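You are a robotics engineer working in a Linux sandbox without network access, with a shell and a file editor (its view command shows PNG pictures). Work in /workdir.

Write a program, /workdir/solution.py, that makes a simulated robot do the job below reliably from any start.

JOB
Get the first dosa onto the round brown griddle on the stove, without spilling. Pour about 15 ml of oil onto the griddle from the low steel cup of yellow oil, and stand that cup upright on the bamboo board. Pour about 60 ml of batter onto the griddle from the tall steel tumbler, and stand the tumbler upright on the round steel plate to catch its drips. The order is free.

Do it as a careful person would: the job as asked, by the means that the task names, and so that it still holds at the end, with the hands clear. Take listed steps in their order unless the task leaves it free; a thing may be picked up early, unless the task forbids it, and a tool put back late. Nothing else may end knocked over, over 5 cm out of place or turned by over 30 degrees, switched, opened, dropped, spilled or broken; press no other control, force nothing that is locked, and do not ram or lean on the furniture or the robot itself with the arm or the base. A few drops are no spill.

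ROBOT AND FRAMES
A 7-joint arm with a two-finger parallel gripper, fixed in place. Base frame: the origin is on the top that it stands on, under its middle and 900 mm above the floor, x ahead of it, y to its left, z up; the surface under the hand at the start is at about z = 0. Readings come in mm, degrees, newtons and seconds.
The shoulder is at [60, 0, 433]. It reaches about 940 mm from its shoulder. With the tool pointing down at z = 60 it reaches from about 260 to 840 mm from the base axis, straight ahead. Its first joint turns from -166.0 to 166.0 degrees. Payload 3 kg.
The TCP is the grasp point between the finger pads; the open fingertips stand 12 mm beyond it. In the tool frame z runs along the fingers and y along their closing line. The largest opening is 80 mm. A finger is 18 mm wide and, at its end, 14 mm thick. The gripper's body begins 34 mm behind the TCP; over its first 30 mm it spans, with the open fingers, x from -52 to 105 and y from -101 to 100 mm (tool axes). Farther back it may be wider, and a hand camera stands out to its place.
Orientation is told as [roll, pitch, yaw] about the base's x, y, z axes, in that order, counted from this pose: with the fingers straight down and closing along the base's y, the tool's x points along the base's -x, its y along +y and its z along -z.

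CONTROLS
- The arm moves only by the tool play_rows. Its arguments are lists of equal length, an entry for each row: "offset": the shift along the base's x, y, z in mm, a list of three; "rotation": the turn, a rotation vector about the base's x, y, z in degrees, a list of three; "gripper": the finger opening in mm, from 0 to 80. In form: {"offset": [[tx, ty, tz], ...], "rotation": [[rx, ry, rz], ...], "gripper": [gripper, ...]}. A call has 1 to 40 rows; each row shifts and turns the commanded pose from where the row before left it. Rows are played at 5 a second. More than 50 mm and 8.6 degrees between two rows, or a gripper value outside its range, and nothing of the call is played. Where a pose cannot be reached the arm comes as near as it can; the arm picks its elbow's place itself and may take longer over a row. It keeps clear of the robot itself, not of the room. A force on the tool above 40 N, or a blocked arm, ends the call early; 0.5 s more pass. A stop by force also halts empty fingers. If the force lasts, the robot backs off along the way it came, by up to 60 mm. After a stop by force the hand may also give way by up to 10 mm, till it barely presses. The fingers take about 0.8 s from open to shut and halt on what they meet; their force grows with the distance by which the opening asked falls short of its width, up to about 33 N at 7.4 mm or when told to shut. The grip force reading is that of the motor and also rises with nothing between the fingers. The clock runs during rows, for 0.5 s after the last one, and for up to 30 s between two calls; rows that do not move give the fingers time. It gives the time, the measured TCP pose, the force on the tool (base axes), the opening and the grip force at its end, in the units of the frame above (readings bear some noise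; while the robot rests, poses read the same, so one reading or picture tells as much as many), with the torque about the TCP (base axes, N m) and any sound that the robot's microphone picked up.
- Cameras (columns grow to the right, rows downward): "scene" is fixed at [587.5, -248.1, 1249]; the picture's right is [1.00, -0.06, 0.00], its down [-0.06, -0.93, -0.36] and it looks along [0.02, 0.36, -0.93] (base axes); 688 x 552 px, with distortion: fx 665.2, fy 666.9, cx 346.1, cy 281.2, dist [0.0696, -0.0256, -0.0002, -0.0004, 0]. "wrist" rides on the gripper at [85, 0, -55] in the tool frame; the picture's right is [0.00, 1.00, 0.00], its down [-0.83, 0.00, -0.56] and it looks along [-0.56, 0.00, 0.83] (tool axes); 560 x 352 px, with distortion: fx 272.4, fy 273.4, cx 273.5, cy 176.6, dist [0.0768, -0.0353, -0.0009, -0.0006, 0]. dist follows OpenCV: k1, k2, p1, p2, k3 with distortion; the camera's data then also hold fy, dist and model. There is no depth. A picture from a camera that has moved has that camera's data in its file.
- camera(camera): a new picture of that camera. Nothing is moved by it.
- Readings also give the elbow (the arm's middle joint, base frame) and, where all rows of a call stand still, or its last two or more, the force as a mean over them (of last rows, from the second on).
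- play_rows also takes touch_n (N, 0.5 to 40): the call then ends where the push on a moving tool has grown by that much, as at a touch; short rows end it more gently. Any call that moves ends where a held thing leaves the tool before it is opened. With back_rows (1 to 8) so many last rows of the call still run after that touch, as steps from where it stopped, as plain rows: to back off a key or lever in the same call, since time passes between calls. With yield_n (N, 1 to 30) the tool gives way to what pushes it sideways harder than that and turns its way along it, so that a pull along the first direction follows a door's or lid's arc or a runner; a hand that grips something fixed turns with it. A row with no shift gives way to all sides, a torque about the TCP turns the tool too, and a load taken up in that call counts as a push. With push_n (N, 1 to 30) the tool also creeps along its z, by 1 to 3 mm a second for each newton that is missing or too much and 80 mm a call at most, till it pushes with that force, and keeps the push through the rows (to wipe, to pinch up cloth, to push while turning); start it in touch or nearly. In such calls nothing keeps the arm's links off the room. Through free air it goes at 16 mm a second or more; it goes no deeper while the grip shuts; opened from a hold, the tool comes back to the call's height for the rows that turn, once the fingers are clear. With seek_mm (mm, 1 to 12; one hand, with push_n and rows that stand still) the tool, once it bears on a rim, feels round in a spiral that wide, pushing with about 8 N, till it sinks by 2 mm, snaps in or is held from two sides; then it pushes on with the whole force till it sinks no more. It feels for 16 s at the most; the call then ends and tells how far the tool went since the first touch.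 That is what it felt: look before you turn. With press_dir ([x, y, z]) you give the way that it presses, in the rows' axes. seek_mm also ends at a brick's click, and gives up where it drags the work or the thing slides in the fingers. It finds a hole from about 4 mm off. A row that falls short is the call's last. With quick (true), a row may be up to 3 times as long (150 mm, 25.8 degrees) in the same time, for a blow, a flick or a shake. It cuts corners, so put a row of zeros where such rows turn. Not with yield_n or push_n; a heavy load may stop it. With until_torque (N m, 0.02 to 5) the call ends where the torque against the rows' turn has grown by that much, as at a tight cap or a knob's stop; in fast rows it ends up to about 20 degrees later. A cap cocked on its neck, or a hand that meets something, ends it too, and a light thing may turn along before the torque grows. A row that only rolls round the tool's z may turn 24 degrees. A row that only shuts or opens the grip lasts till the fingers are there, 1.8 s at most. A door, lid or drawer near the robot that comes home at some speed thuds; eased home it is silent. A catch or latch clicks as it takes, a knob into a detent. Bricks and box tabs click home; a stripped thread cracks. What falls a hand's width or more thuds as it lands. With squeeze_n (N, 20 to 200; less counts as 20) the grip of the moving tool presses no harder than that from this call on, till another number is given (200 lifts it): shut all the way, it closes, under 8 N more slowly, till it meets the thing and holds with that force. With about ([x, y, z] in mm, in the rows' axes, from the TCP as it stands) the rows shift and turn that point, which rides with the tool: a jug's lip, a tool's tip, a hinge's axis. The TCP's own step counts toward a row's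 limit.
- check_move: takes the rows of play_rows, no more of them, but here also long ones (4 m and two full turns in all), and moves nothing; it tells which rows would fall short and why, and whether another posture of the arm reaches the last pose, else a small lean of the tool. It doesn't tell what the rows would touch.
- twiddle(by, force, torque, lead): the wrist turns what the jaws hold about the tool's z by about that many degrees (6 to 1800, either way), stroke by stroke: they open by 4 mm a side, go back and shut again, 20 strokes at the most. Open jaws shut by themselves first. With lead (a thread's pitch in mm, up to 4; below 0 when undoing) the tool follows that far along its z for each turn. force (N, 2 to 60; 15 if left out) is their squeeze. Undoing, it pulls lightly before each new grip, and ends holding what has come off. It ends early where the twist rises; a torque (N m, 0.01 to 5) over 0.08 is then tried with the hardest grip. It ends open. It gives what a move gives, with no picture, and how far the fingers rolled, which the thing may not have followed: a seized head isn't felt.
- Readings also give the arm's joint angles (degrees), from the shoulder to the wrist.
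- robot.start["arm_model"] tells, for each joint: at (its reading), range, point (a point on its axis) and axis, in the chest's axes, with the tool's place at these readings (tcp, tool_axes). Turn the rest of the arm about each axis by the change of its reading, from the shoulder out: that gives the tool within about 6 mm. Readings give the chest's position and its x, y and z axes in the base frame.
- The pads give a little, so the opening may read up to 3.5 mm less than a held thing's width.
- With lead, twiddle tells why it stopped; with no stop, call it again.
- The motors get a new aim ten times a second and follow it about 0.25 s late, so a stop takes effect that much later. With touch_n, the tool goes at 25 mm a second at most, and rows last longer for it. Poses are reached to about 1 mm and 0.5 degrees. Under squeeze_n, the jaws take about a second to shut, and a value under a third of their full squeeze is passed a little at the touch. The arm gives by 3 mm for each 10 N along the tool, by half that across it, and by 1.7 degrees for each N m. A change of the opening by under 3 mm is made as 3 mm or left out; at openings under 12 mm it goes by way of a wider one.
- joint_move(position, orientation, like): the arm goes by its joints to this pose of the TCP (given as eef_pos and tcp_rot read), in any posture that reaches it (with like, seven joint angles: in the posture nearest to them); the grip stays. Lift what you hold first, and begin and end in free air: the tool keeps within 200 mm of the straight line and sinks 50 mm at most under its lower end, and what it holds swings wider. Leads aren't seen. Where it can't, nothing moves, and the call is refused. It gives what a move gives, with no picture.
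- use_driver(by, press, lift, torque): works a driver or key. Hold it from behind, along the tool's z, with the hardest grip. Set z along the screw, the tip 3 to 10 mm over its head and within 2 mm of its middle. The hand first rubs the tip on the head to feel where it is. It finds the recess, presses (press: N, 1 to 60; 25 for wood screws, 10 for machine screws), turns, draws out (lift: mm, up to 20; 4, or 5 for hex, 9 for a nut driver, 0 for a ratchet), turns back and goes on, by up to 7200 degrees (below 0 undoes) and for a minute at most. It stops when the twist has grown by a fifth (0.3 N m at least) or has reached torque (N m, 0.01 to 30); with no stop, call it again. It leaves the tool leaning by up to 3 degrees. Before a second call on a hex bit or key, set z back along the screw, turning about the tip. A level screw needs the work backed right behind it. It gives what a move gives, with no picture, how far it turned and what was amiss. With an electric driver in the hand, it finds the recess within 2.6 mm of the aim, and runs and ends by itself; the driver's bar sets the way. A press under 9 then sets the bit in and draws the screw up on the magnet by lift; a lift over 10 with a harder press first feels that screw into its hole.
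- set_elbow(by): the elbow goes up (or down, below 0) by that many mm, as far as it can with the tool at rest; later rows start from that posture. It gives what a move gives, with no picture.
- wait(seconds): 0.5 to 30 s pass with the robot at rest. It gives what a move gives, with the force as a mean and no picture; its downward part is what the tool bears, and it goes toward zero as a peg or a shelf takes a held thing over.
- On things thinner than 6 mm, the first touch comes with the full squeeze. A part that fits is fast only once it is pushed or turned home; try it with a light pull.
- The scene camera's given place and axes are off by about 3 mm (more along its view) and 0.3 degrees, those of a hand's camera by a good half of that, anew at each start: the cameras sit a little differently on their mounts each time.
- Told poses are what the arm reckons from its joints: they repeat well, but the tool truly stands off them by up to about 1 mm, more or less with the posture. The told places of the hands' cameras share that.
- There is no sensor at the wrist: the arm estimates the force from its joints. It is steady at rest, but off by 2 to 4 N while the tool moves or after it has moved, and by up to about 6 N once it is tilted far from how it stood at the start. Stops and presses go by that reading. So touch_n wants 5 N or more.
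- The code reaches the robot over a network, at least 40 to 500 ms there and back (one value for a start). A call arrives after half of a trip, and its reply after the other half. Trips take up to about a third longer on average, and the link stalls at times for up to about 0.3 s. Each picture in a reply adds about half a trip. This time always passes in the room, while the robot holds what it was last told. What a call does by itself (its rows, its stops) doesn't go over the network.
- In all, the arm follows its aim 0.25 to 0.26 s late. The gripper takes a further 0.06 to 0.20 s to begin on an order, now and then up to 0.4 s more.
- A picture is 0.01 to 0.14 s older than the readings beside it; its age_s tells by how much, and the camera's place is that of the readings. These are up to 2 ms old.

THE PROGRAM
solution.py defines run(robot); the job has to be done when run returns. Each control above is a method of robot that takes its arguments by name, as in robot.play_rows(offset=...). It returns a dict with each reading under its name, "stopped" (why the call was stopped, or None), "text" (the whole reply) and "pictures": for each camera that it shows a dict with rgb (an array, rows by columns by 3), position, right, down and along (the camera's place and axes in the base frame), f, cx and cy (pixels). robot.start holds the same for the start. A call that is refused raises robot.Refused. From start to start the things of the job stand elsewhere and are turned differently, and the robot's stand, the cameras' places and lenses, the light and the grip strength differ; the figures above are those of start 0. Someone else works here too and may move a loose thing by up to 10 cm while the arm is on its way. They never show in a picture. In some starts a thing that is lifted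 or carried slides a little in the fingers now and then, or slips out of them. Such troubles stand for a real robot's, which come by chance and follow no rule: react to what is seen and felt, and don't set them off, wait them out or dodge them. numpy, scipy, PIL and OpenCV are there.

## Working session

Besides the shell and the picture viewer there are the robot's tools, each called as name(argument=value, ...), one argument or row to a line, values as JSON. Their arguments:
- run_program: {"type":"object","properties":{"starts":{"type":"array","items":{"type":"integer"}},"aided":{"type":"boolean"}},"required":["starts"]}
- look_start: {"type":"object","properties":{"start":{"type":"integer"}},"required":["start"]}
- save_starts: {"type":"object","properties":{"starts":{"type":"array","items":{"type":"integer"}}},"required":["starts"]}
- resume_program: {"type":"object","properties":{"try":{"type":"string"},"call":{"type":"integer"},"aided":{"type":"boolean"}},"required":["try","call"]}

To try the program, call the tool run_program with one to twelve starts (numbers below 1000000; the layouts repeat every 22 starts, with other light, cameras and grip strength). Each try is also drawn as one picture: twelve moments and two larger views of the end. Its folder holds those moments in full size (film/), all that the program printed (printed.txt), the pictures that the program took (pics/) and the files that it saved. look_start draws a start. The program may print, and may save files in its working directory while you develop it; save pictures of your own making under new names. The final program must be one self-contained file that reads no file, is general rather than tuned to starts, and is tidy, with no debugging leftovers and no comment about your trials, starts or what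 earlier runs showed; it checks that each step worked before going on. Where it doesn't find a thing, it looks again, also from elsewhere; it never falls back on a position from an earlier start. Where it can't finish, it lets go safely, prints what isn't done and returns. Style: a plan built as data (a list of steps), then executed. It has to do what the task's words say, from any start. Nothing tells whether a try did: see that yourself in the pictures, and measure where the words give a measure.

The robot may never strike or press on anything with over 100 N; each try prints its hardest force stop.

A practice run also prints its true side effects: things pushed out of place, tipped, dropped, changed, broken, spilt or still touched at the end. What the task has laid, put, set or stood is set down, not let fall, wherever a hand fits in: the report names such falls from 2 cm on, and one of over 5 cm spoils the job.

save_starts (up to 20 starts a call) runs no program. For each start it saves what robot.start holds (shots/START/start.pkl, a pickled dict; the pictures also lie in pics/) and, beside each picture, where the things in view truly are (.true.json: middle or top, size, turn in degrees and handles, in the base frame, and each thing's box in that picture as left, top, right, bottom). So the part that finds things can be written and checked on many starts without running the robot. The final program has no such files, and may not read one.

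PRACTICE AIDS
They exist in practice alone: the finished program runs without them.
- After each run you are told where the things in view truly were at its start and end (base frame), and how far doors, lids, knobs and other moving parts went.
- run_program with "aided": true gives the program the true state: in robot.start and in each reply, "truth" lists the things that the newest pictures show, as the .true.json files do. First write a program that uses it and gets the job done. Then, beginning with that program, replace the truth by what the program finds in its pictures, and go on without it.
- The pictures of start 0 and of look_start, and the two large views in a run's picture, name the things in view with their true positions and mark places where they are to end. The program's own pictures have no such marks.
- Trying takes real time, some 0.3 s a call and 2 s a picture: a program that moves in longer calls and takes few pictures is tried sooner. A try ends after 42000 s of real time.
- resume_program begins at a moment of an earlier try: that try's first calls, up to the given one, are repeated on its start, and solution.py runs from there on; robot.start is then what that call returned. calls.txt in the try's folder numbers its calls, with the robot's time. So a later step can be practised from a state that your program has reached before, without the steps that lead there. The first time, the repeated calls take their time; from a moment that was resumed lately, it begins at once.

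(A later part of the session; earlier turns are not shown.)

View /workdir/viz/a.png

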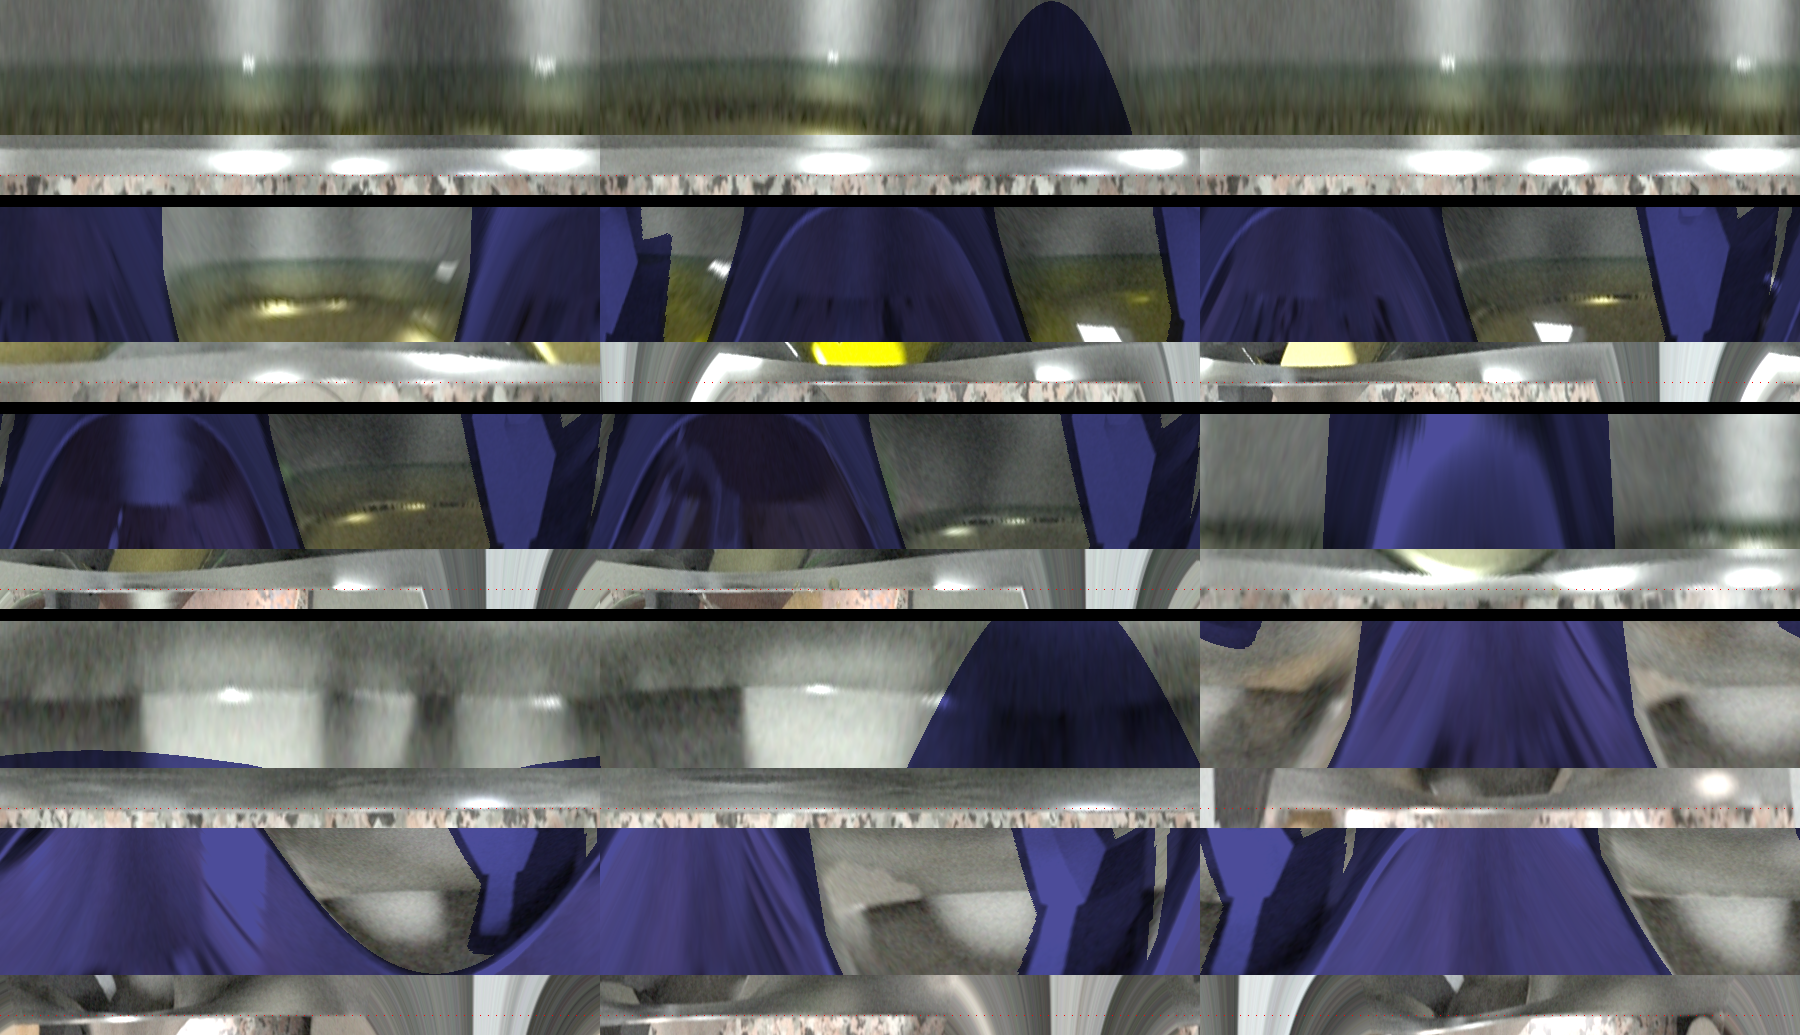

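```bash
cd /workdir/dev; ls -la . ../runs ../viz | head -120; cat p1_head.py p2_view.py p3_vessel.py
```

```text
.:
total 108
drwxr-xr-x 2 agent agent 4096 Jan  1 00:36 .
drwxr-xr-x 8 agent agent 4096 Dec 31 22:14 ..
-rw-r--r-- 1 agent agent 1413 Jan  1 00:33 col.py
-rw-r--r-- 1 agent agent  621 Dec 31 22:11 common.py
-rw-r--r-- 1 agent agent 1054 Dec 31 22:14 e1.py
-rw-r--r-- 1 agent agent 1072 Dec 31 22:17 e2.py
-rw-r--r-- 1 agent agent 2223 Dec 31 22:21 e3.py
-rw-r--r-- 1 agent agent 1190 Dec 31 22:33 e4.py
-rw-r--r-- 1 agent agent 2822 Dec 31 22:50 e5.py
-rw-r--r-- 1 agent agent 1363 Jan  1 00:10 e6.py
-rw-r--r-- 1 agent agent  470 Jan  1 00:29 e7.py
-rw-r--r-- 1 agent agent  759 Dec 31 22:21 gr.py
-rwxr-xr-x 1 agent agent  187 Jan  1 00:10 last.sh
-rw-r--r-- 1 agent agent 4947 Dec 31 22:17 lib0.py
-rwxr-xr-x 1 agent agent   53 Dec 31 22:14 mk.sh
-rw-r--r-- 1 agent agent 1600 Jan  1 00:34 p1_head.py
-rw-r--r-- 1 agent agent 6717 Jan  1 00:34 p2_view.py
-rw-r--r-- 1 agent agent 6070 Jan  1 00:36 p3_vessel.py
-rw-r--r-- 1 agent agent 4200 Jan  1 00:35 r1.py
-rw-r--r-- 1 agent agent 1586 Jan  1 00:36 r2.py
-rw-r--r-- 1 agent agent 1352 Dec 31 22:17 scan.py
-rw-r--r-- 1 agent agent 1232 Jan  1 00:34 t1.py
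-rw-r--r-- 1 agent agent 1487 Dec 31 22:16 vis0.py

../runs:
total 40
drwxr-xr-x 10 agent agent 4096 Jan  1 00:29 .
drwxr-xr-x  8 agent agent 4096 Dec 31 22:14 ..
drwxr-xr-x  4 agent agent 4096 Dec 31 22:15 003_start0
drwxr-xr-x  4 agent agent 4096 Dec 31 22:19 004_start0
drwxr-xr-x  4 agent agent 4096 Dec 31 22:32 005_start0
drwxr-xr-x  4 agent agent 4096 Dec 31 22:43 006_start0
drwxr-xr-x  4 agent agent 4096 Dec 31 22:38 006_start9
drwxr-xr-x  4 agent agent 4096 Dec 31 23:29 007_start0
drwxr-xr-x  4 agent agent 4096 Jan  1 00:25 008_start4
drwxr-xr-x  4 agent agent 4096 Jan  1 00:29 009_start0

../viz:
total 27164
drwxr-xr-x 2 agent agent    4096 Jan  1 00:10 .
drwxr-xr-x 8 agent agent    4096 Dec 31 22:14 ..
-rw-r--r-- 1 agent agent 2436938 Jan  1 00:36 a.png
-rw-r--r-- 1 agent agent 4097011 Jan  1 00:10 b.png
-rw-r--r-- 1 agent agent 2275744 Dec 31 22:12 cups.png
-rw-r--r-- 1 agent agent 4044660 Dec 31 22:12 s0.png
-rw-r--r-- 1 agent agent 4006149 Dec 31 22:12 s12.png
-rw-r--r-- 1 agent agent 3867218 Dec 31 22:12 s18.png
-rw-r--r-- 1 agent agent 4072562 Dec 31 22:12 s6.png
-rw-r--r-- 1 agent agent 2987458 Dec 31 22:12 w0.png
"""Pours batter and oil onto the griddle and stands each vessel in its place.

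Both vessels are pinched by their wall.  The liquid in a vessel is measured from
the line that it makes on the inner wall, and the vessel is tipped to the angle
at which it keeps all but the wanted amount.  Units: mm, degrees, ml, newtons.
"""
from dataclasses import dataclass, field, replace

import cv2
import numpy as np
from scipy import ndimage, optimize, signal
from scipy.spatial.transform import Rotation

UP = np.array([0.0, 0.0, 1.0])


class Trouble(Exception):
    """A step did not work."""


# ---------------------------------------------------------------- geometry

def turn(vector):
    """The matrix of a rotation vector in degrees."""
    return Rotation.from_rotvec(np.radians(vector)).as_matrix()


def turn_vector(matrix):
    return np.degrees(Rotation.from_matrix(matrix).as_rotvec())


def unit(vector):
    return vector / np.linalg.norm(vector, axis=-1, keepdims=True)


def bearing(degrees):
    """The level unit vector(s) at that angle from the base's x."""
    angle = np.radians(degrees)
    return np.stack([np.cos(angle), np.sin(angle), np.zeros_like(angle)], -1)


def azimuth(point):
    return float(np.degrees(np.arctan2(point[1], point[0])))


def at_height(point, z):
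    return np.array([point[0], point[1], z], float)


def apart(a, b):
    """The level distance between two points."""
    return float(np.hypot(a[0] - b[0], a[1] - b[1]))


def ramp(value, zero, one):
    """0 at `zero`, 1 at `one` and beyond."""
    return np.clip((value - zero) / (one - zero), 0.0, 1.0)


# ---------------------------------------------------------------- pictures

class View:
    """A picture with its camera.  `hidden` masks what the robot itself covers."""

    def __init__(self, picture):
        self.rgb = np.asarray(picture["rgb"], np.float32)
        self.eye = np.array(picture["position"], float)
        self.axes = np.array([picture["right"], picture["down"], picture["along"]], float)
        self.focal = np.array([picture["f"], picture.get("fy", picture["f"])], float)
        self.middle = np.array([picture["cx"], picture["cy"]], float)
        self.dist = np.array(picture.get("dist", np.zeros(5)), float)
        self.hidden = np.zeros(self.rgb.shape[:2], np.uint8)

    def project(self, points):
        local = (np.asarray(points, float) - self.eye) @ self.axes.T
        depth = np.maximum(local[..., 2], 1e-3)
        x, y = local[..., 0] / depth, local[..., 1] / depth
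        r2 = np.minimum(x * x + y * y, 1.8)
        k1, k2, p1, p2, k3 = self.dist
        gain = 1 + r2 * (k1 + r2 * (k2 + r2 * k3))
        u = x * gain + 2 * p1 * np.clip(x * y, -2, 2) + p2 * (r2 + 2 * np.minimum(x * x, 2))
        v = y * gain + 2 * p2 * np.clip(x * y, -2, 2) + p1 * (r2 + 2 * np.minimum(y * y, 2))
        return np.clip(np.stack([u, v], -1) * self.focal + self.middle, -5000, 5000)

    def sample(self, pixels, image=None):
        """Values at a two-dimensional array of pixels, and which of them are in plain sight."""
        u, v = (np.ascontiguousarray(pixels[..., i], np.float32) for i in (0, 1))
        values = cv2.remap(self.rgb if image is None else image, u, v, cv2.INTER_LINEAR,
                           borderMode=cv2.BORDER_REPLICATE)
        hidden = cv2.remap(self.hidden, u, v, cv2.INTER_NEAREST,
                           borderMode=cv2.BORDER_CONSTANT, borderValue=1)
        return values, hidden == 0

    def hide(self, points, margin=3):
        """Masks the convex body with these corners."""
        hull = cv2.convexHull(np.round(self.project(points)).astype(np.int32))
        cv2.fillConvexPoly(self.hidden, hull, 1)
        cv2.polylines(self.hidden, [hull], True, 1, 2 * margin)

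    def roughness(self):
        """Local speckle: high on granite, low on steel, wood and tiles."""
        grey = self.rgb.mean(2)
        smooth = cv2.GaussianBlur(grey, (0, 0), 2)
        return (np.abs(grey - smooth) / (smooth + 5)).astype(np.float32)

    def granite(self):
        """The mean colour and the roughness of the counter top, which stand in for white."""
        rough = cv2.medianBlur(np.clip(self.roughness() * 500, 0, 255).astype(np.uint8), 11)
        counter = rough >= 0.7 * np.percentile(rough, 90)
        return self.rgb[counter].mean(0), max(float(np.median(rough[counter])) / 500, 1e-3)


class TopView:
    """A picture redrawn as seen from above, true to scale on the level of `centre`."""

    def __init__(self, view, granite, centre, half, step):
        white, speckle = granite
        ticks = np.arange(-half, half + step / 2, step)
        x, y = np.meshgrid(centre[0] + ticks, centre[1] + ticks)
        self.points = np.stack([x, y, np.full_like(x, centre[2])], -1)
        self.step = step
        pixels = view.project(self.points)
        span = np.linalg.norm(view.eye - centre) / view.focal[0] / step
        rgb, self.seen = view.sample(pixels, cv2.GaussianBlur(view.rgb, (0, 0), max(0.5, 0.5 / span)))
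        self.log = np.log(rgb / white + 0.02)
        soft = cv2.GaussianBlur(self.log, (0, 0), max(1.0, 0.8 * span))
        self.light = np.exp(soft.mean(2))
        self.red, self.yellow = soft[..., 0] - soft[..., 1], soft[..., 1] - soft[..., 2]
        rough = view.sample(pixels, cv2.GaussianBlur(view.roughness(), (0, 0), 2))[0]
        self.smooth = ramp(rough / speckle, 0.9, 0.45)

    def _ring(self, inner, outer):
        ticks = np.arange(-int(outer / self.step) - 1, int(outer / self.step) + 2) * self.step
        offset = ticks[None, :] + 1j * ticks[:, None]
        depth = np.minimum(np.abs(offset) - inner if inner else np.inf, outer - np.abs(offset))
        weight = np.clip(depth / self.step + 0.5, 0, 1)
        return weight / weight.sum(), np.angle(offset)

    def _average(self, values, weight, kernel):
        share = signal.fftconvolve(self.seen.astype(np.float32), weight, "same")
        return signal.fftconvolve(values * self.seen, kernel, "same").real / np.maximum(share, 0.55)

    def mean(self, values, inner, outer):
        """The mean of `values` over a ring round each point."""
        weight, _ = self._ring(inner, outer)
        return self._average(values, weight, weight)

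    def roundness(self, radius, band=2.5):
        """How well edges follow a circle round each point: 0 for clutter, 1 at best."""
        gx = cv2.Sobel(self.log, cv2.CV_32F, 1, 0) / 8
        gy = cv2.Sobel(self.log, cv2.CV_32F, 0, 1) / 8
        edges = ((gx + 1j * gy) ** 2).sum(2) / ((gx * gx + gy * gy).sum(2) + 0.003)
        weight, angle = self._ring(radius - band, radius + band)
        return self._average(edges, weight, weight * np.exp(-2j * angle))

    def peaks(self, score, count=3, spacing=50):
        """The best places, as (score, point), best first."""
        score, found = score.copy(), []
        for _ in range(count):
            best = np.unravel_index(np.argmax(score), score.shape)
            found.append((float(score[best]), self.points[best].copy()))
            score[np.linalg.norm(self.points - self.points[best], axis=2) < spacing] = -1
        return found


def griddle_score(top):
    brown = ramp(top.red, 0.04, 0.11) * ramp(top.red, 0.6, 0.45) * ramp(top.yellow - top.red, 0.06, -0.02)
    return (top.mean(brown, 0, 136) - top.mean(brown, 146, 166)) * 0.5 + top.roundness(140)


def plate_score(top):
    steel = top.smooth * ramp(top.red, -0.01, -0.05) * ramp(np.abs(top.yellow + 0.04), 0.14, 0.08)
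    return top.mean(steel, 0, 98) * (top.roundness(120, 4) + top.roundness(102, 4))


def tumbler_score(top):
    grey = ramp(top.red, 0.02, -0.03) * ramp(top.red, -0.25, -0.18) * ramp(np.abs(top.yellow), 0.2, 0.12)
    dark = ramp(top.light, 1.0, 0.7)
    fill = top.mean(grey * dark, 0, 33)
    return fill * (top.roundness(36) + 0.5 * (top.mean(dark, 26, 34) - top.mean(dark, 39, 47)))


def oil_cup_score(top):
    oil = ramp(top.yellow, 0.2, 0.35) * ramp(np.abs(top.red), 0.14, 0.07)
    return top.mean(oil, 0, 26) - 2 * top.mean(oil, 42, 60)


def board_wood(top):
    """Where the bamboo board lies bare."""
    wood = (ramp(top.yellow, 0.04, 0.09) * ramp(top.yellow, 0.45, 0.35) * ramp(top.red, -0.05, -0.01)
            * ramp(top.yellow - top.red, -0.03, 0.02) * ramp(top.light, 0.6, 0.8) * top.smooth)
    return top.mean(wood, 0, 9) > 0.5


# ---------------------------------------------------------------- vessels

@dataclass(frozen=True)
class Vessel:
    """The shape of a round vessel and the way to take it."""
    name: str
    height: float
    edges: tuple        # circles that show at the mouth: (radius, depth under the rim)
    bore: tuple         # inside profile from the floor up: (height, radius)
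    wall: float         # radius at which the wall is pinched
    depth: float        # how far under the rim the pinch is
    dips: tuple         # steepness of the fingers, the preferred one first
    lean: float         # outward lean of the fingers that matches the wall

    @property
    def radius(self):
        return self.edges[0][0]

    def inner(self, z):
        return np.interp(z, *zip(*self.bore))


@dataclass(frozen=True)
class Rim:
    """Where a vessel is: the middle of its mouth and its axis."""
    centre: np.ndarray
    axis: np.ndarray = field(default_factory=UP.copy)

    def moved(self, rotation, pivot, shift):
        return Rim(pivot + shift + rotation @ (self.centre - pivot), rotation @ self.axis)

    def spokes(self, count):
        """Unit vectors round the axis."""
        first = unit(np.cross(self.axis, np.eye(3)[np.argmin(np.abs(self.axis))]))
        angle = np.linspace(0, 2 * np.pi, count, endpoint=False)[:, None]
        return np.cos(angle) * first + np.sin(angle) * np.cross(self.axis, first)

    @property
    def tilt(self):
        return float(np.degrees(np.arccos(np.clip(self.axis[2], -1, 1))))


def fit_rim(view, vessel, guess, pivot, freedoms):
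    """Fits the mouth of a vessel to the edges in a picture.

    Each row of `freedoms` is a shift and a turn about `pivot` by which `guess` may
    well be off.  Returns the rim and the share of its outline that lies on edges.
    """
    count, pitch = 240, 0.5
    across = np.arange(-30, 30.1, pitch)
    middle = len(across) // 2
    spokes = guess.spokes(count)
    model = np.concatenate([guess.centre - guess.axis * depth + spokes * radius
                            for radius, depth in vessel.edges]) - pivot
    log = cv2.GaussianBlur(np.log(view.rgb + 25), (0, 0), 0.8)
    slopes = [cv2.Sobel(log, cv2.CV_32F, dx, 1 - dx) / 8 for dx in (1, 0)]
    rays = np.arange(len(model))
    random = np.random.default_rng(0)

    def outline(x):
        motion = x @ freedoms
        return view.project(pivot + motion[:3] + model @ turn(motion[3:]).T)

    def probe(x):
        """Edge strength across the outline, and how the outline moves with x."""
        pixels = outline(x)
        loops = pixels.reshape(-1, count, 2)
        tangent = unit(np.roll(loops, -1, 1) - np.roll(loops, 1, 1) + 1e-9).reshape(-1, 2)
        normal = tangent[:, ::-1] * [1, -1]
        strip = pixels[:, None] + across[None, :, None] * normal[:, None]
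        (gx, seen), (gy, _) = (view.sample(strip, slope) for slope in slopes)
        on, off = (((gx * d[:, :1, None] + gy * d[:, 1:, None]) ** 2).sum(2) for d in (normal, tangent))
        moves = np.stack([((outline(x + 0.01 * e) - pixels) * normal).sum(1) * 100
                          for e in np.eye(len(x))], 1)
        return np.sqrt(on) * seen, (on - off) / (on + off + 0.03 ** 2) * seen, seen, moves

    x = np.zeros(len(freedoms))
    for width in (1.0, 0.4):
        _, aligned, _, moves = probe(x)
        mean, spread = np.zeros(len(x)), np.eye(len(x)) * width ** 2
        for blur in (5, 4, 3, 2, 1.5, 1) if width == 1 else (2, 1.5, 1, 1):
            tries = random.multivariate_normal(mean, spread, 2500)
            index = np.clip(np.round(tries @ moves[::2].T / pitch) + middle, 0, 2 * middle).astype(int)
            score = ndimage.gaussian_filter1d(aligned, blur, axis=1)[rays[::2], index].mean(1)
            best = tries[np.argsort(0.004 * ((x + tries) ** 2).sum(1) - score)[:50]]
            mean, spread = best.mean(0), 2 * np.cov(best.T) + 1e-5 * np.eye(len(x))
        x = x + mean
    for width in (1.5, 1.2, 1.0, 1.0, 1.0, 1.0):
        strength, aligned, seen, moves = probe(x)
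        weight = (strength * np.maximum(aligned, 0)) ** 3 * np.exp(-0.5 * (across / width) ** 2)
        offset = weight @ across / (weight.sum(1) + 1e-12)
        trust = np.maximum(aligned[:, middle], 0) ** 2 / (1 + (offset / 0.4) ** 2)
        normal = (moves * trust[:, None]).T
        x = x + np.linalg.solve(normal @ moves + 2 * np.eye(len(x)), normal @ offset - 2 * x)
    motion, visible = x @ freedoms, seen[:, middle]
    quality = aligned[visible, middle].sum() / max(visible.sum(), 0.4 * len(rays))
    return guess.moved(turn(motion[3:]), pivot, motion[:3]), float(quality)


def standing_freedoms(level, height):
    return np.diag([level, level, height, 0.0, 0.0, 0.0])[:3]


def held_freedoms(axes, scale=1.0):
    """A pinched vessel slides along the pads and turns about them."""
    shifts = axes.T * np.array([1.5, 0.8, 1.5])[:, None]
    return scale * np.block([[shifts, np.zeros((3, 3))], [np.zeros((3, 3)), 2.0 * np.eye(3)]])


def unroll_wall(view, vessel, rim, levels, count=240):
    """The inner wall where liquid of each of these levels would meet it."""
    spokes = rim.spokes(count)
    z = levels[:, None] - vessel.inner(levels)[:, None] * spokes[:, 2] / rim.axis[2]
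    points = rim.centre + (z - vessel.height)[..., None] * rim.axis + vessel.inner(z)[..., None] * spokes
    rgb, seen = view.sample(view.project(points))
    sight = view.eye - points
    radius, depth = vessel.edges[-1]
    mouth = rim.centre - rim.axis * depth
    crossing = points + sight * (((mouth - points) @ rim.axis) / (sight @ rim.axis))[..., None]
    facing = -(unit(sight) * spokes).sum(2)
    return rgb, seen & (np.linalg.norm(crossing - mouth, axis=2) < radius - 1) & (facing > 0.12)


TUMBLER = Vessel("steel tumbler", 98.0, edges=((36.0, 0.0),), bore=((2.0, 27.7), (98.0, 35.0)),
                 wall=33.5, depth=17.0, dips=(66, 75), lean=4.0)
OIL_CUP = Vessel("oil cup", 45.0, edges=((39.8, 0.0), (35.0, 2.0)), bore=((1.5, 32.5), (43.0, 35.0)),
                 wall=35.0, depth=12.0, dips=(75, 83), lean=6.0)
```

```bash
cd /workdir/dev; cat common.py lib0.py r1.py r2.py t1.py mk.sh last.sh
```

```text
import pickle, json, numpy as np, cv2
def load(i):
    s=pickle.load(open(f'/workdir/shots/{i}/start.pkl','rb'))
    t=json.load(open(f'/workdir/shots/{i}/pics/000_scene.true.json'))['things']
    T={}
    for x in t:
        if 'centre' in x: T[x['name']]=x
        else: T[x['name']+' top']=x
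    return s,T
def sheet(ims,cols,path):
    h=max(i.shape[0] for i in ims); w=max(i.shape[1] for i in ims)
    rows=(len(ims)+cols-1)//cols
    S=np.zeros((rows*h,cols*w,3),np.uint8)
    for k,im in enumerate(ims):
        S[k//cols*h:k//cols*h+im.shape[0],k%cols*w:k%cols*w+im.shape[1]]=im
    cv2.imwrite(path,S[:,:,::-1])
import pickle, time
import numpy as np, cv2
from scipy.spatial.transform import Rotation as Rot
from scipy.optimize import least_squares
R0=np.diag([-1.,1.,-1.])
UP=np.array([0,0,1.])
def rot(v): return Rot.from_rotvec(np.radians(v)).as_matrix()
def rotvec(R): return np.degrees(Rot.from_matrix(R).as_rotvec())
def to_R(rpy): return Rot.from_euler('xyz',rpy,degrees=True).as_matrix()@R0
def to_rpy(R): return Rot.from_matrix(R@R0.T).as_euler('xyz',degrees=True)
def hand(psi,alpha):
    p,a=np.radians([psi,alpha])
    z=np.array([np.cos(a)*np.cos(p),np.cos(a)*np.sin(p),-np.sin(a)])
    x=np.array([np.sin(a)*np.cos(p),np.sin(a)*np.sin(p),np.cos(a)])
    return np.stack([x,np.cross(z,x),z],1)
class Kin:
    def __init__(s,start):
        m=start['arm_model']; s.q0=np.array(m['at']); s.lim=np.array(m['range'])
        C=np.array(start['chest axes']).T; c=np.array(start['chest position'])
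        s.pt=np.array(m['point'])@C.T+c; s.ax=np.array(m['axis'])@C.T; s.ax/=np.linalg.norm(s.ax,axis=1)[:,None]
        s.tcp=C@np.array(m['tcp'])+c; s.R=Rot.from_matrix(C@np.array(m['tool_axes']).T).as_matrix()
    def fk(s,q):
        R=np.eye(3); t=np.zeros(3); P=[];A=[]
        Rs=Rot.from_rotvec(s.ax*np.radians(q-s.q0)[:,None]).as_matrix()
        for i in range(7):
            P.append(R@s.pt[i]+t); A.append(R@s.ax[i])
            t=R@(s.pt[i]-Rs[i]@s.pt[i])+t; R=R@Rs[i]
        return R@s.tcp+t,R@s.R,np.array(P),np.array(A)
    def ik(s,p,R,q,it=60):
        q=np.array(q,float); lo,hi=s.lim[:,0]+3,s.lim[:,1]-3; lo=lo.copy(); lo[3]=30
        for k in range(it):
            pp,RR,P,A=s.fk(q)
            e=np.r_[(p-pp),200*np.radians(rotvec(R@RR.T))]
            if np.abs(e).max()<0.05 and k>8: break
            J=np.r_[np.cross(A,pp-P).T,200*A.T]
            Ji=J.T@np.linalg.inv(J@J.T+np.eye(6)*25)
            u=(q-(lo+hi)/2)/((hi-lo)/2)
            g=-u**7*0.1; g[2]-=0.2*np.radians(q[2])
            if k>it-10: g*=0
            d=Ji@e+(np.eye(7)-np.linalg.pinv(J)@J)@g
            d*=min(1,0.3/np.abs(d).max())
            q=np.clip(q+np.degrees(d),lo,hi)
        return q,np.abs(e).max()
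class Bot:
    def __init__(s,robot):
        s.r=robot; s.last=robot.start; s.grip=80. if s.last['finger_gap']>78 else 0.; s.log=[]
    @property
    def p(s): return np.array(s.last['eef_pos'],float)
    @property
    def R(s): return to_R(s.last['tcp_rot'])
    @property
    def q(s): return np.array(s.last['joint angles'],float)
    def say(s,tag=''):
        l=s.last; print(tag,'t',l['t'],l['eef_pos'],l['tcp_rot'],'F',l['force'],'T',l['torque'],'gap',l['finger_gap'],l['gripper_force'],'q',l['joint angles'],l['stopped'],list(l.get('pictures',{})))
    def rows(s,off,ro,g=None,**kw):
        if g is not None: s.grip=g
        for i in range(0,len(off),40):
            o=[[float(a) for a in v] for v in off[i:i+40]]; r=[[float(a) for a in v] for v in ro[i:i+40]]
            s.last=s.r.play_rows(offset=o,rotation=r,gripper=[float(s.grip)]*len(o),**kw)
            if s.last['stopped']: break
        return s.last
    def move(s,p=None,R=None,v=40,w=7,smooth=False,**kw):
        d=np.zeros(3) if p is None else np.array(p)-s.p
        r=np.zeros(3) if R is None else rotvec(R@s.R.T)
        n=max(np.linalg.norm(d)/v,np.linalg.norm(r)/w)
        if smooth:
            n=int(np.ceil(n*1.57))+2; f=np.diff((1-np.cos(np.linspace(0,np.pi,n+1)))/2)
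        else:
            n=max(1,int(np.ceil(n))); f=np.ones(n)/n
        return s.rows(np.outer(f,d),np.outer(f,r),**kw)
    def jaws(s,g,n=1,**kw): return s.rows(np.zeros((n,3)),np.zeros((n,3)),g,**kw)
    def jmove(s,p,R,like=None):
        kw={} if like is None else dict(like=[float(a) for a in like])
        s.last=s.r.joint_move(position=[float(a) for a in p],orientation=[float(a) for a in to_rpy(R)],**kw); return s.last
    def wait(s,t): s.last=s.r.wait(seconds=t); return s.last
    def snap(s,cam='wrist',tag=''):
        r=s.r.camera(camera=cam); pic=r['pictures'][cam]
        s.log.append(dict(tag=tag,cam=cam,pic=pic,read={k:v for k,v in s.last.items() if k not in('pictures',)},truth=r.get('truth'),t=r.get('t')))
        return r
    def save(s): pickle.dump(s.log,open('log.pkl','wb'))
def truth(r,name):
    t=r['truth']
    if isinstance(t,dict): t=t.get('things',sum([v if isinstance(v,list) else v.get('things',[]) for v in t.values() if isinstance(v,(list,dict))],[]))
    for x in t:
        if x['name']==name and 'centre' in x: return x
def hd(psi): return np.array([np.cos(np.radians(psi)),np.sin(np.radians(psi)),0])
def grasp(c,rim,psi,al,lean,r=35,depth=7):
    h=hd(psi); R=hand(psi,al); y=R[:,1].copy()
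    return np.array([c[0],c[1],rim-depth])+y*r,rot(h*lean)@R
def path(b,poses,**kw):
    p,R=b.p,b.R; o=[];r=[]
    for pp,RR in poses:
        o.append(pp-p); r.append(rotvec(RR@R.T)); p,R=pp,RR
    return b.rows(o,r,**kw)
def azim(p): return np.degrees(np.arctan2(p[1],p[0]-60))
def ease(n): return (1-np.cos(np.linspace(0,np.pi,n+1)[1:]))/2
from common import *
exec(open('p1_head.py').read()+open('p2_view.py').read())
from lib0 import to_R
def fingers(gap):
    out=[]
    for s in(-1,1):
        h=gap/2
        out.append([(x,s*(h+y),z) for x in(-9.5,9.5) for y in(0,14) for z in(-5,13)])
        out.append([(x,s*(h+y),z) for x in(-10,10) for y,z in((7,-4),(14,-4),(11,-20),(26,-20))])
        out.append([(x,s*(h+y),z) for x in(-11,11) for y in(10,26) for z in(-20,-34)])
    return np.array(out,float)
def mkview(l):
    v=View(l['pic']); p=np.array(l['read']['eef_pos']); R=to_R(l['read']['tcp_rot'])
    for f in fingers(l['read']['finger_gap']): v.hide(p+f@R.T,4)
    return v
def circle(c,ax,r,ang):
    a=unit(np.cross(ax,[0,1.,0]) if abs(ax[1])<.9 else np.cross(ax,[1.,0,0])); b=np.cross(ax,a)
    return c+r*(np.cos(ang)[:,None]*a+np.sin(ang)[:,None]*b)
def fit_rim(v,c,ax,rings,free=3,sigmas=(5,3,2,1.3,.9,.9),dbg=False):
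    """rings: (radius, drop, outer?)"""
    ang=np.linspace(0,2*np.pi,240,endpoint=False); s=np.arange(-16,16.1,.5)
    img=cv2.GaussianBlur(np.log(v.rgb+20),(0,0),.7)
    e1=unit(np.cross(ax,[0,1.,0]) if abs(ax[1])<.9 else np.cross(ax,[1.,0,0])); e2=np.cross(ax,e1)
    x=np.zeros(5)
    def pts(x):
        a=unit(ax+np.radians(x[3])*e1+np.radians(x[4])*e2); u=unit(e1-a*(a@e1)); w=np.cross(a,u)
        ring=np.cos(ang)[:,None]*u+np.sin(ang)[:,None]*w
        return np.concatenate([v.project(c+x[:3]-a*d+r*ring) for r,d in rings]),a
    for sg in sigmas:
      for it in range(3):
        P,a=pts(x); Q=P.reshape(len(rings),-1,2); t=(np.roll(Q,-1,1)-np.roll(Q,1,1)); n=unit(np.stack([t[...,1],-t[...,0]],-1)); n*=np.sign(((Q-Q.mean(1,keepdims=True))*n).sum(2).mean()); n=n.reshape(-1,2)
        val,seen=v.sample(P[:,None]+s[None,:,None]*n[:,None],img)
        g=np.linalg.norm(np.gradient(val,axis=1),axis=2)*2
        # clutter inside of the edge
        k=np.zeros(25); k[2:9]=1/7
        inner=ndimage.correlate1d(g,k,axis=1,mode='nearest')
        resp=g*g/(g*g+(2*inner)**2+.03**2)*np.minimum(g,.15)
        ok=seen[:,np.abs(s)<=sg+2].all(1)
        w=resp**2*np.exp(-.5*(s/sg)**2)
        tot=w.sum(1)+1e-9; off=(w*s).sum(1)/tot; wt=ok*tot/(tot+np.median(tot[ok]))
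        J=np.stack([((pts(x+np.eye(5)[i]*.1)[0]-P)*n).sum(1)*10 for i in range(free)],1)
        reg=np.diag([.05,.05,.05,.05,.05][:free])
        x[:free]+=1.3*np.linalg.solve((J*wt[:,None]).T@J+reg,(J*wt[:,None]).T@off-reg@x[:free])
    q=resp[ok][:,np.abs(s)<=.6].mean()/(resp[ok][:,np.abs(s)<=8].mean()+1e-9)
    if dbg: return c+x[:3],a,q,val,resp*seen
    return c+x[:3],a,q
def unwrap(v,c,ax,H,prof,hs,n=360):
    ang=np.linspace(0,2*np.pi,n,endpoint=False); ring=circle(np.zeros(3),ax,1,ang)
    base=c-ax*H; tilt=ring[:,2]
    z=hs[:,None]-prof(hs)[:,None]*tilt[None]/ax[2]
    P=base+z[...,None]*ax+prof(z)[...,None]*ring[None]
    val,seen=v.sample(v.project(P))
    d=v.eye-P; f=((c-P)@ax)/(d@ax); X=P+d*f[...,None]-c
    seen&=np.linalg.norm(X,axis=2)<prof(np.array(H))-.5
    return val,seen
if __name__=='__main__':
    np.set_printoptions(precision=2,suppress=True,linewidth=200)
    ims=[]
    OIL=dict(H=45,rings=[(39.8,0)],prof=lambda z:32.5+z*.045); TUM=dict(H=98,rings=[(36.2,0)],prof=lambda z:27.6+z*.076)
    for run,idx,name in(('003_start0',[6,7,8,2],'oil cup'),('007_start0',[25,27,44,45],'oil cup'),('003_start0',[1,2],'steel tumbler'),('008_start4',[5,7,25,31],'steel tumbler')):
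        L=pickle.load(open(f'../runs/{run}/log.pkl','rb')); V=OIL if name[0]=='o' else TUM
        for i in idx:
            l=L[i]; t=[x for x in l['truth'] if x['name']==name][0]; c=np.array(t['centre'])+UP*V['H']/2; v=mkview(l)
            c1,a,q,val,resp=fit_rim(v,c+[2,-2,1],UP,V['rings'],5,dbg=True); c2,_,q2=fit_rim(v,c+[-2,2,-1],UP,V['rings'],3)
            print(run,i,l['tag'],c1-c,np.degrees(a[:2]),round(q,1),'|',c2-c,round(q2,1),t['tilt'])
            hs=np.arange(V['H']*.75,0,-.25 if name[0]=='o' else -.5)
            u,seen=unwrap(v,c1,a,V['H'],V['prof'],hs,600); u=(np.clip(u/255*(1.3 if name[0]=='o' else 2.5),0,1)**.7*255); u[~seen]*=[.3,.3,.6]
            ims.append(np.vstack([u,cv2.resize((np.exp(val)-20).transpose(1,0,2).clip(0,255),(600,65))]).astype(np.uint8))
    sheet(ims,3,'../viz/a.png')
from r1 import mkview,to_R
from common import *
import time
exec(open('p1_head.py').read()+open('p2_view.py').read()+open('p3_vessel.py').read())
def strip(v,V,rim,n=600):
    rs=np.arange(V.radius-8,V.radius+4,.2); P=rim.centre+rs[:,None,None]*rim.spokes(n)[None]
    im,_=v.sample(v.project(P)); im=(np.clip(im/255*1.5,0,1)**.7*255); im[40,::8]=[255,0,0]; return im
if __name__=='__main__':
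    np.set_printoptions(precision=2,suppress=True,linewidth=200)
    ims=[]
    for run,idx,V in(('003_start0',[6,7,8,2],OIL_CUP),('007_start0',[25,26,27,44,45],OIL_CUP),('003_start0',[1,2],TUMBLER),('008_start4',[5,7,25,31],TUMBLER)):
        L=pickle.load(open(f'../runs/{run}/log.pkl','rb'))
        for i in idx:
            l=L[i]; t=[x for x in l['truth'] if x['name']==V.name][0]; c=np.array(t['centre'])+UP*V.height/2; v=mkview(l)
            p=np.array(l['read']['eef_pos']); R=to_R(l['read']['tcp_rot']); held=l['read']['finger_gap']<12
            F=held_freedoms(R) if held else standing_freedoms(4,2); t0=time.time()
            r1,q=fit_rim(v,V,Rim(c+[1,-1,1]),p,F); t0=time.time()-t0; r2,q2=fit_rim(v,V,Rim(c+[-1,1,-1]),p,F)
            print(run,i,l['tag'],r1.centre-c,np.degrees(r1.axis[:2]),round(q,2),'|',r2.centre-r1.centre,np.degrees(r2.axis[:2]),t['tilt'],round(t0,2))
            hs=np.arange(V.height*.75,0,-.25 if V is OIL_CUP else -.5)
            u,seen=unroll_wall(v,V,r1,hs,600); u=(np.clip(u/255*(1.3 if V is OIL_CUP else 2),0,1)**.7*255); u[~seen]*=[.3,.3,.6]
            ims.append(np.vstack([u,strip(v,V,r1)]).astype(np.uint8))
    sheet(ims,3,'../viz/a.png')
from common import *
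import os,sys,time
exec(open('p1_head.py').read()+open('p2_view.py').read())
ids=sorted(int(d) for d in os.listdir('../shots'))
res={}
for i in ids:
    s,T=load(i); v=View(s['pictures']['scene']); g=v.granite()
    pl=(T.get('steel plate top') or {}).get('top') or T['steel plate']['centre']
    gr=[802.6,-328.8] if i%22==17 else [800,335]
    for n,f,z,c in(('gri',griddle_score,140,gr),('plate',plate_score,20,pl),('tum',tumbler_score,98,T['steel tumbler']['centre']),('oil',oil_cup_score,25,T['oil cup']['centre'])):
        t=time.time(); top=TopView(v,g,np.array([450,0,z]),750,3); sc=f(top); r=np.hypot(top.points[...,0],top.points[...,1]); sc[(r<220)|(r>1020)]=-1
        pk=top.peaks(sc,4)
        good=[(p[0],apart(p[1],c)) for p in pk if apart(p[1],c)<25]; bad=[p for p in pk if apart(p[1],c)>=25]
        res.setdefault(n,[]).append((i,good[0][0] if good else 0,good[0][1] if good else -1,bad[0][0],*bad[0][1][:2]))
print(time.time()-t)
np.set_printoptions(precision=2,suppress=True,linewidth=200)
for n,r in res.items():
    r=np.array(r); print(n,'true',np.percentile(r[:,1],[0,10,50,100]),'err',r[:,2].max(),'false',np.percentile(r[:,3],[50,90,100]))
    print(r[np.argsort(r[:,1]-r[:,3])[:5]])
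#!/bin/sh
cd /workdir/dev; cat "$@" > ../solution.py
#!/bin/sh
cd /workdir/runs; n=$(ls | tail -1 | cut -d_ -f1); for d in $(ls -d ${n}_* | sort -t t -k3 -n); do echo "== $d"; cat $d/printed.txt | sed 's/\.0\b//g' | cut -c1-${1:-220}; done
```

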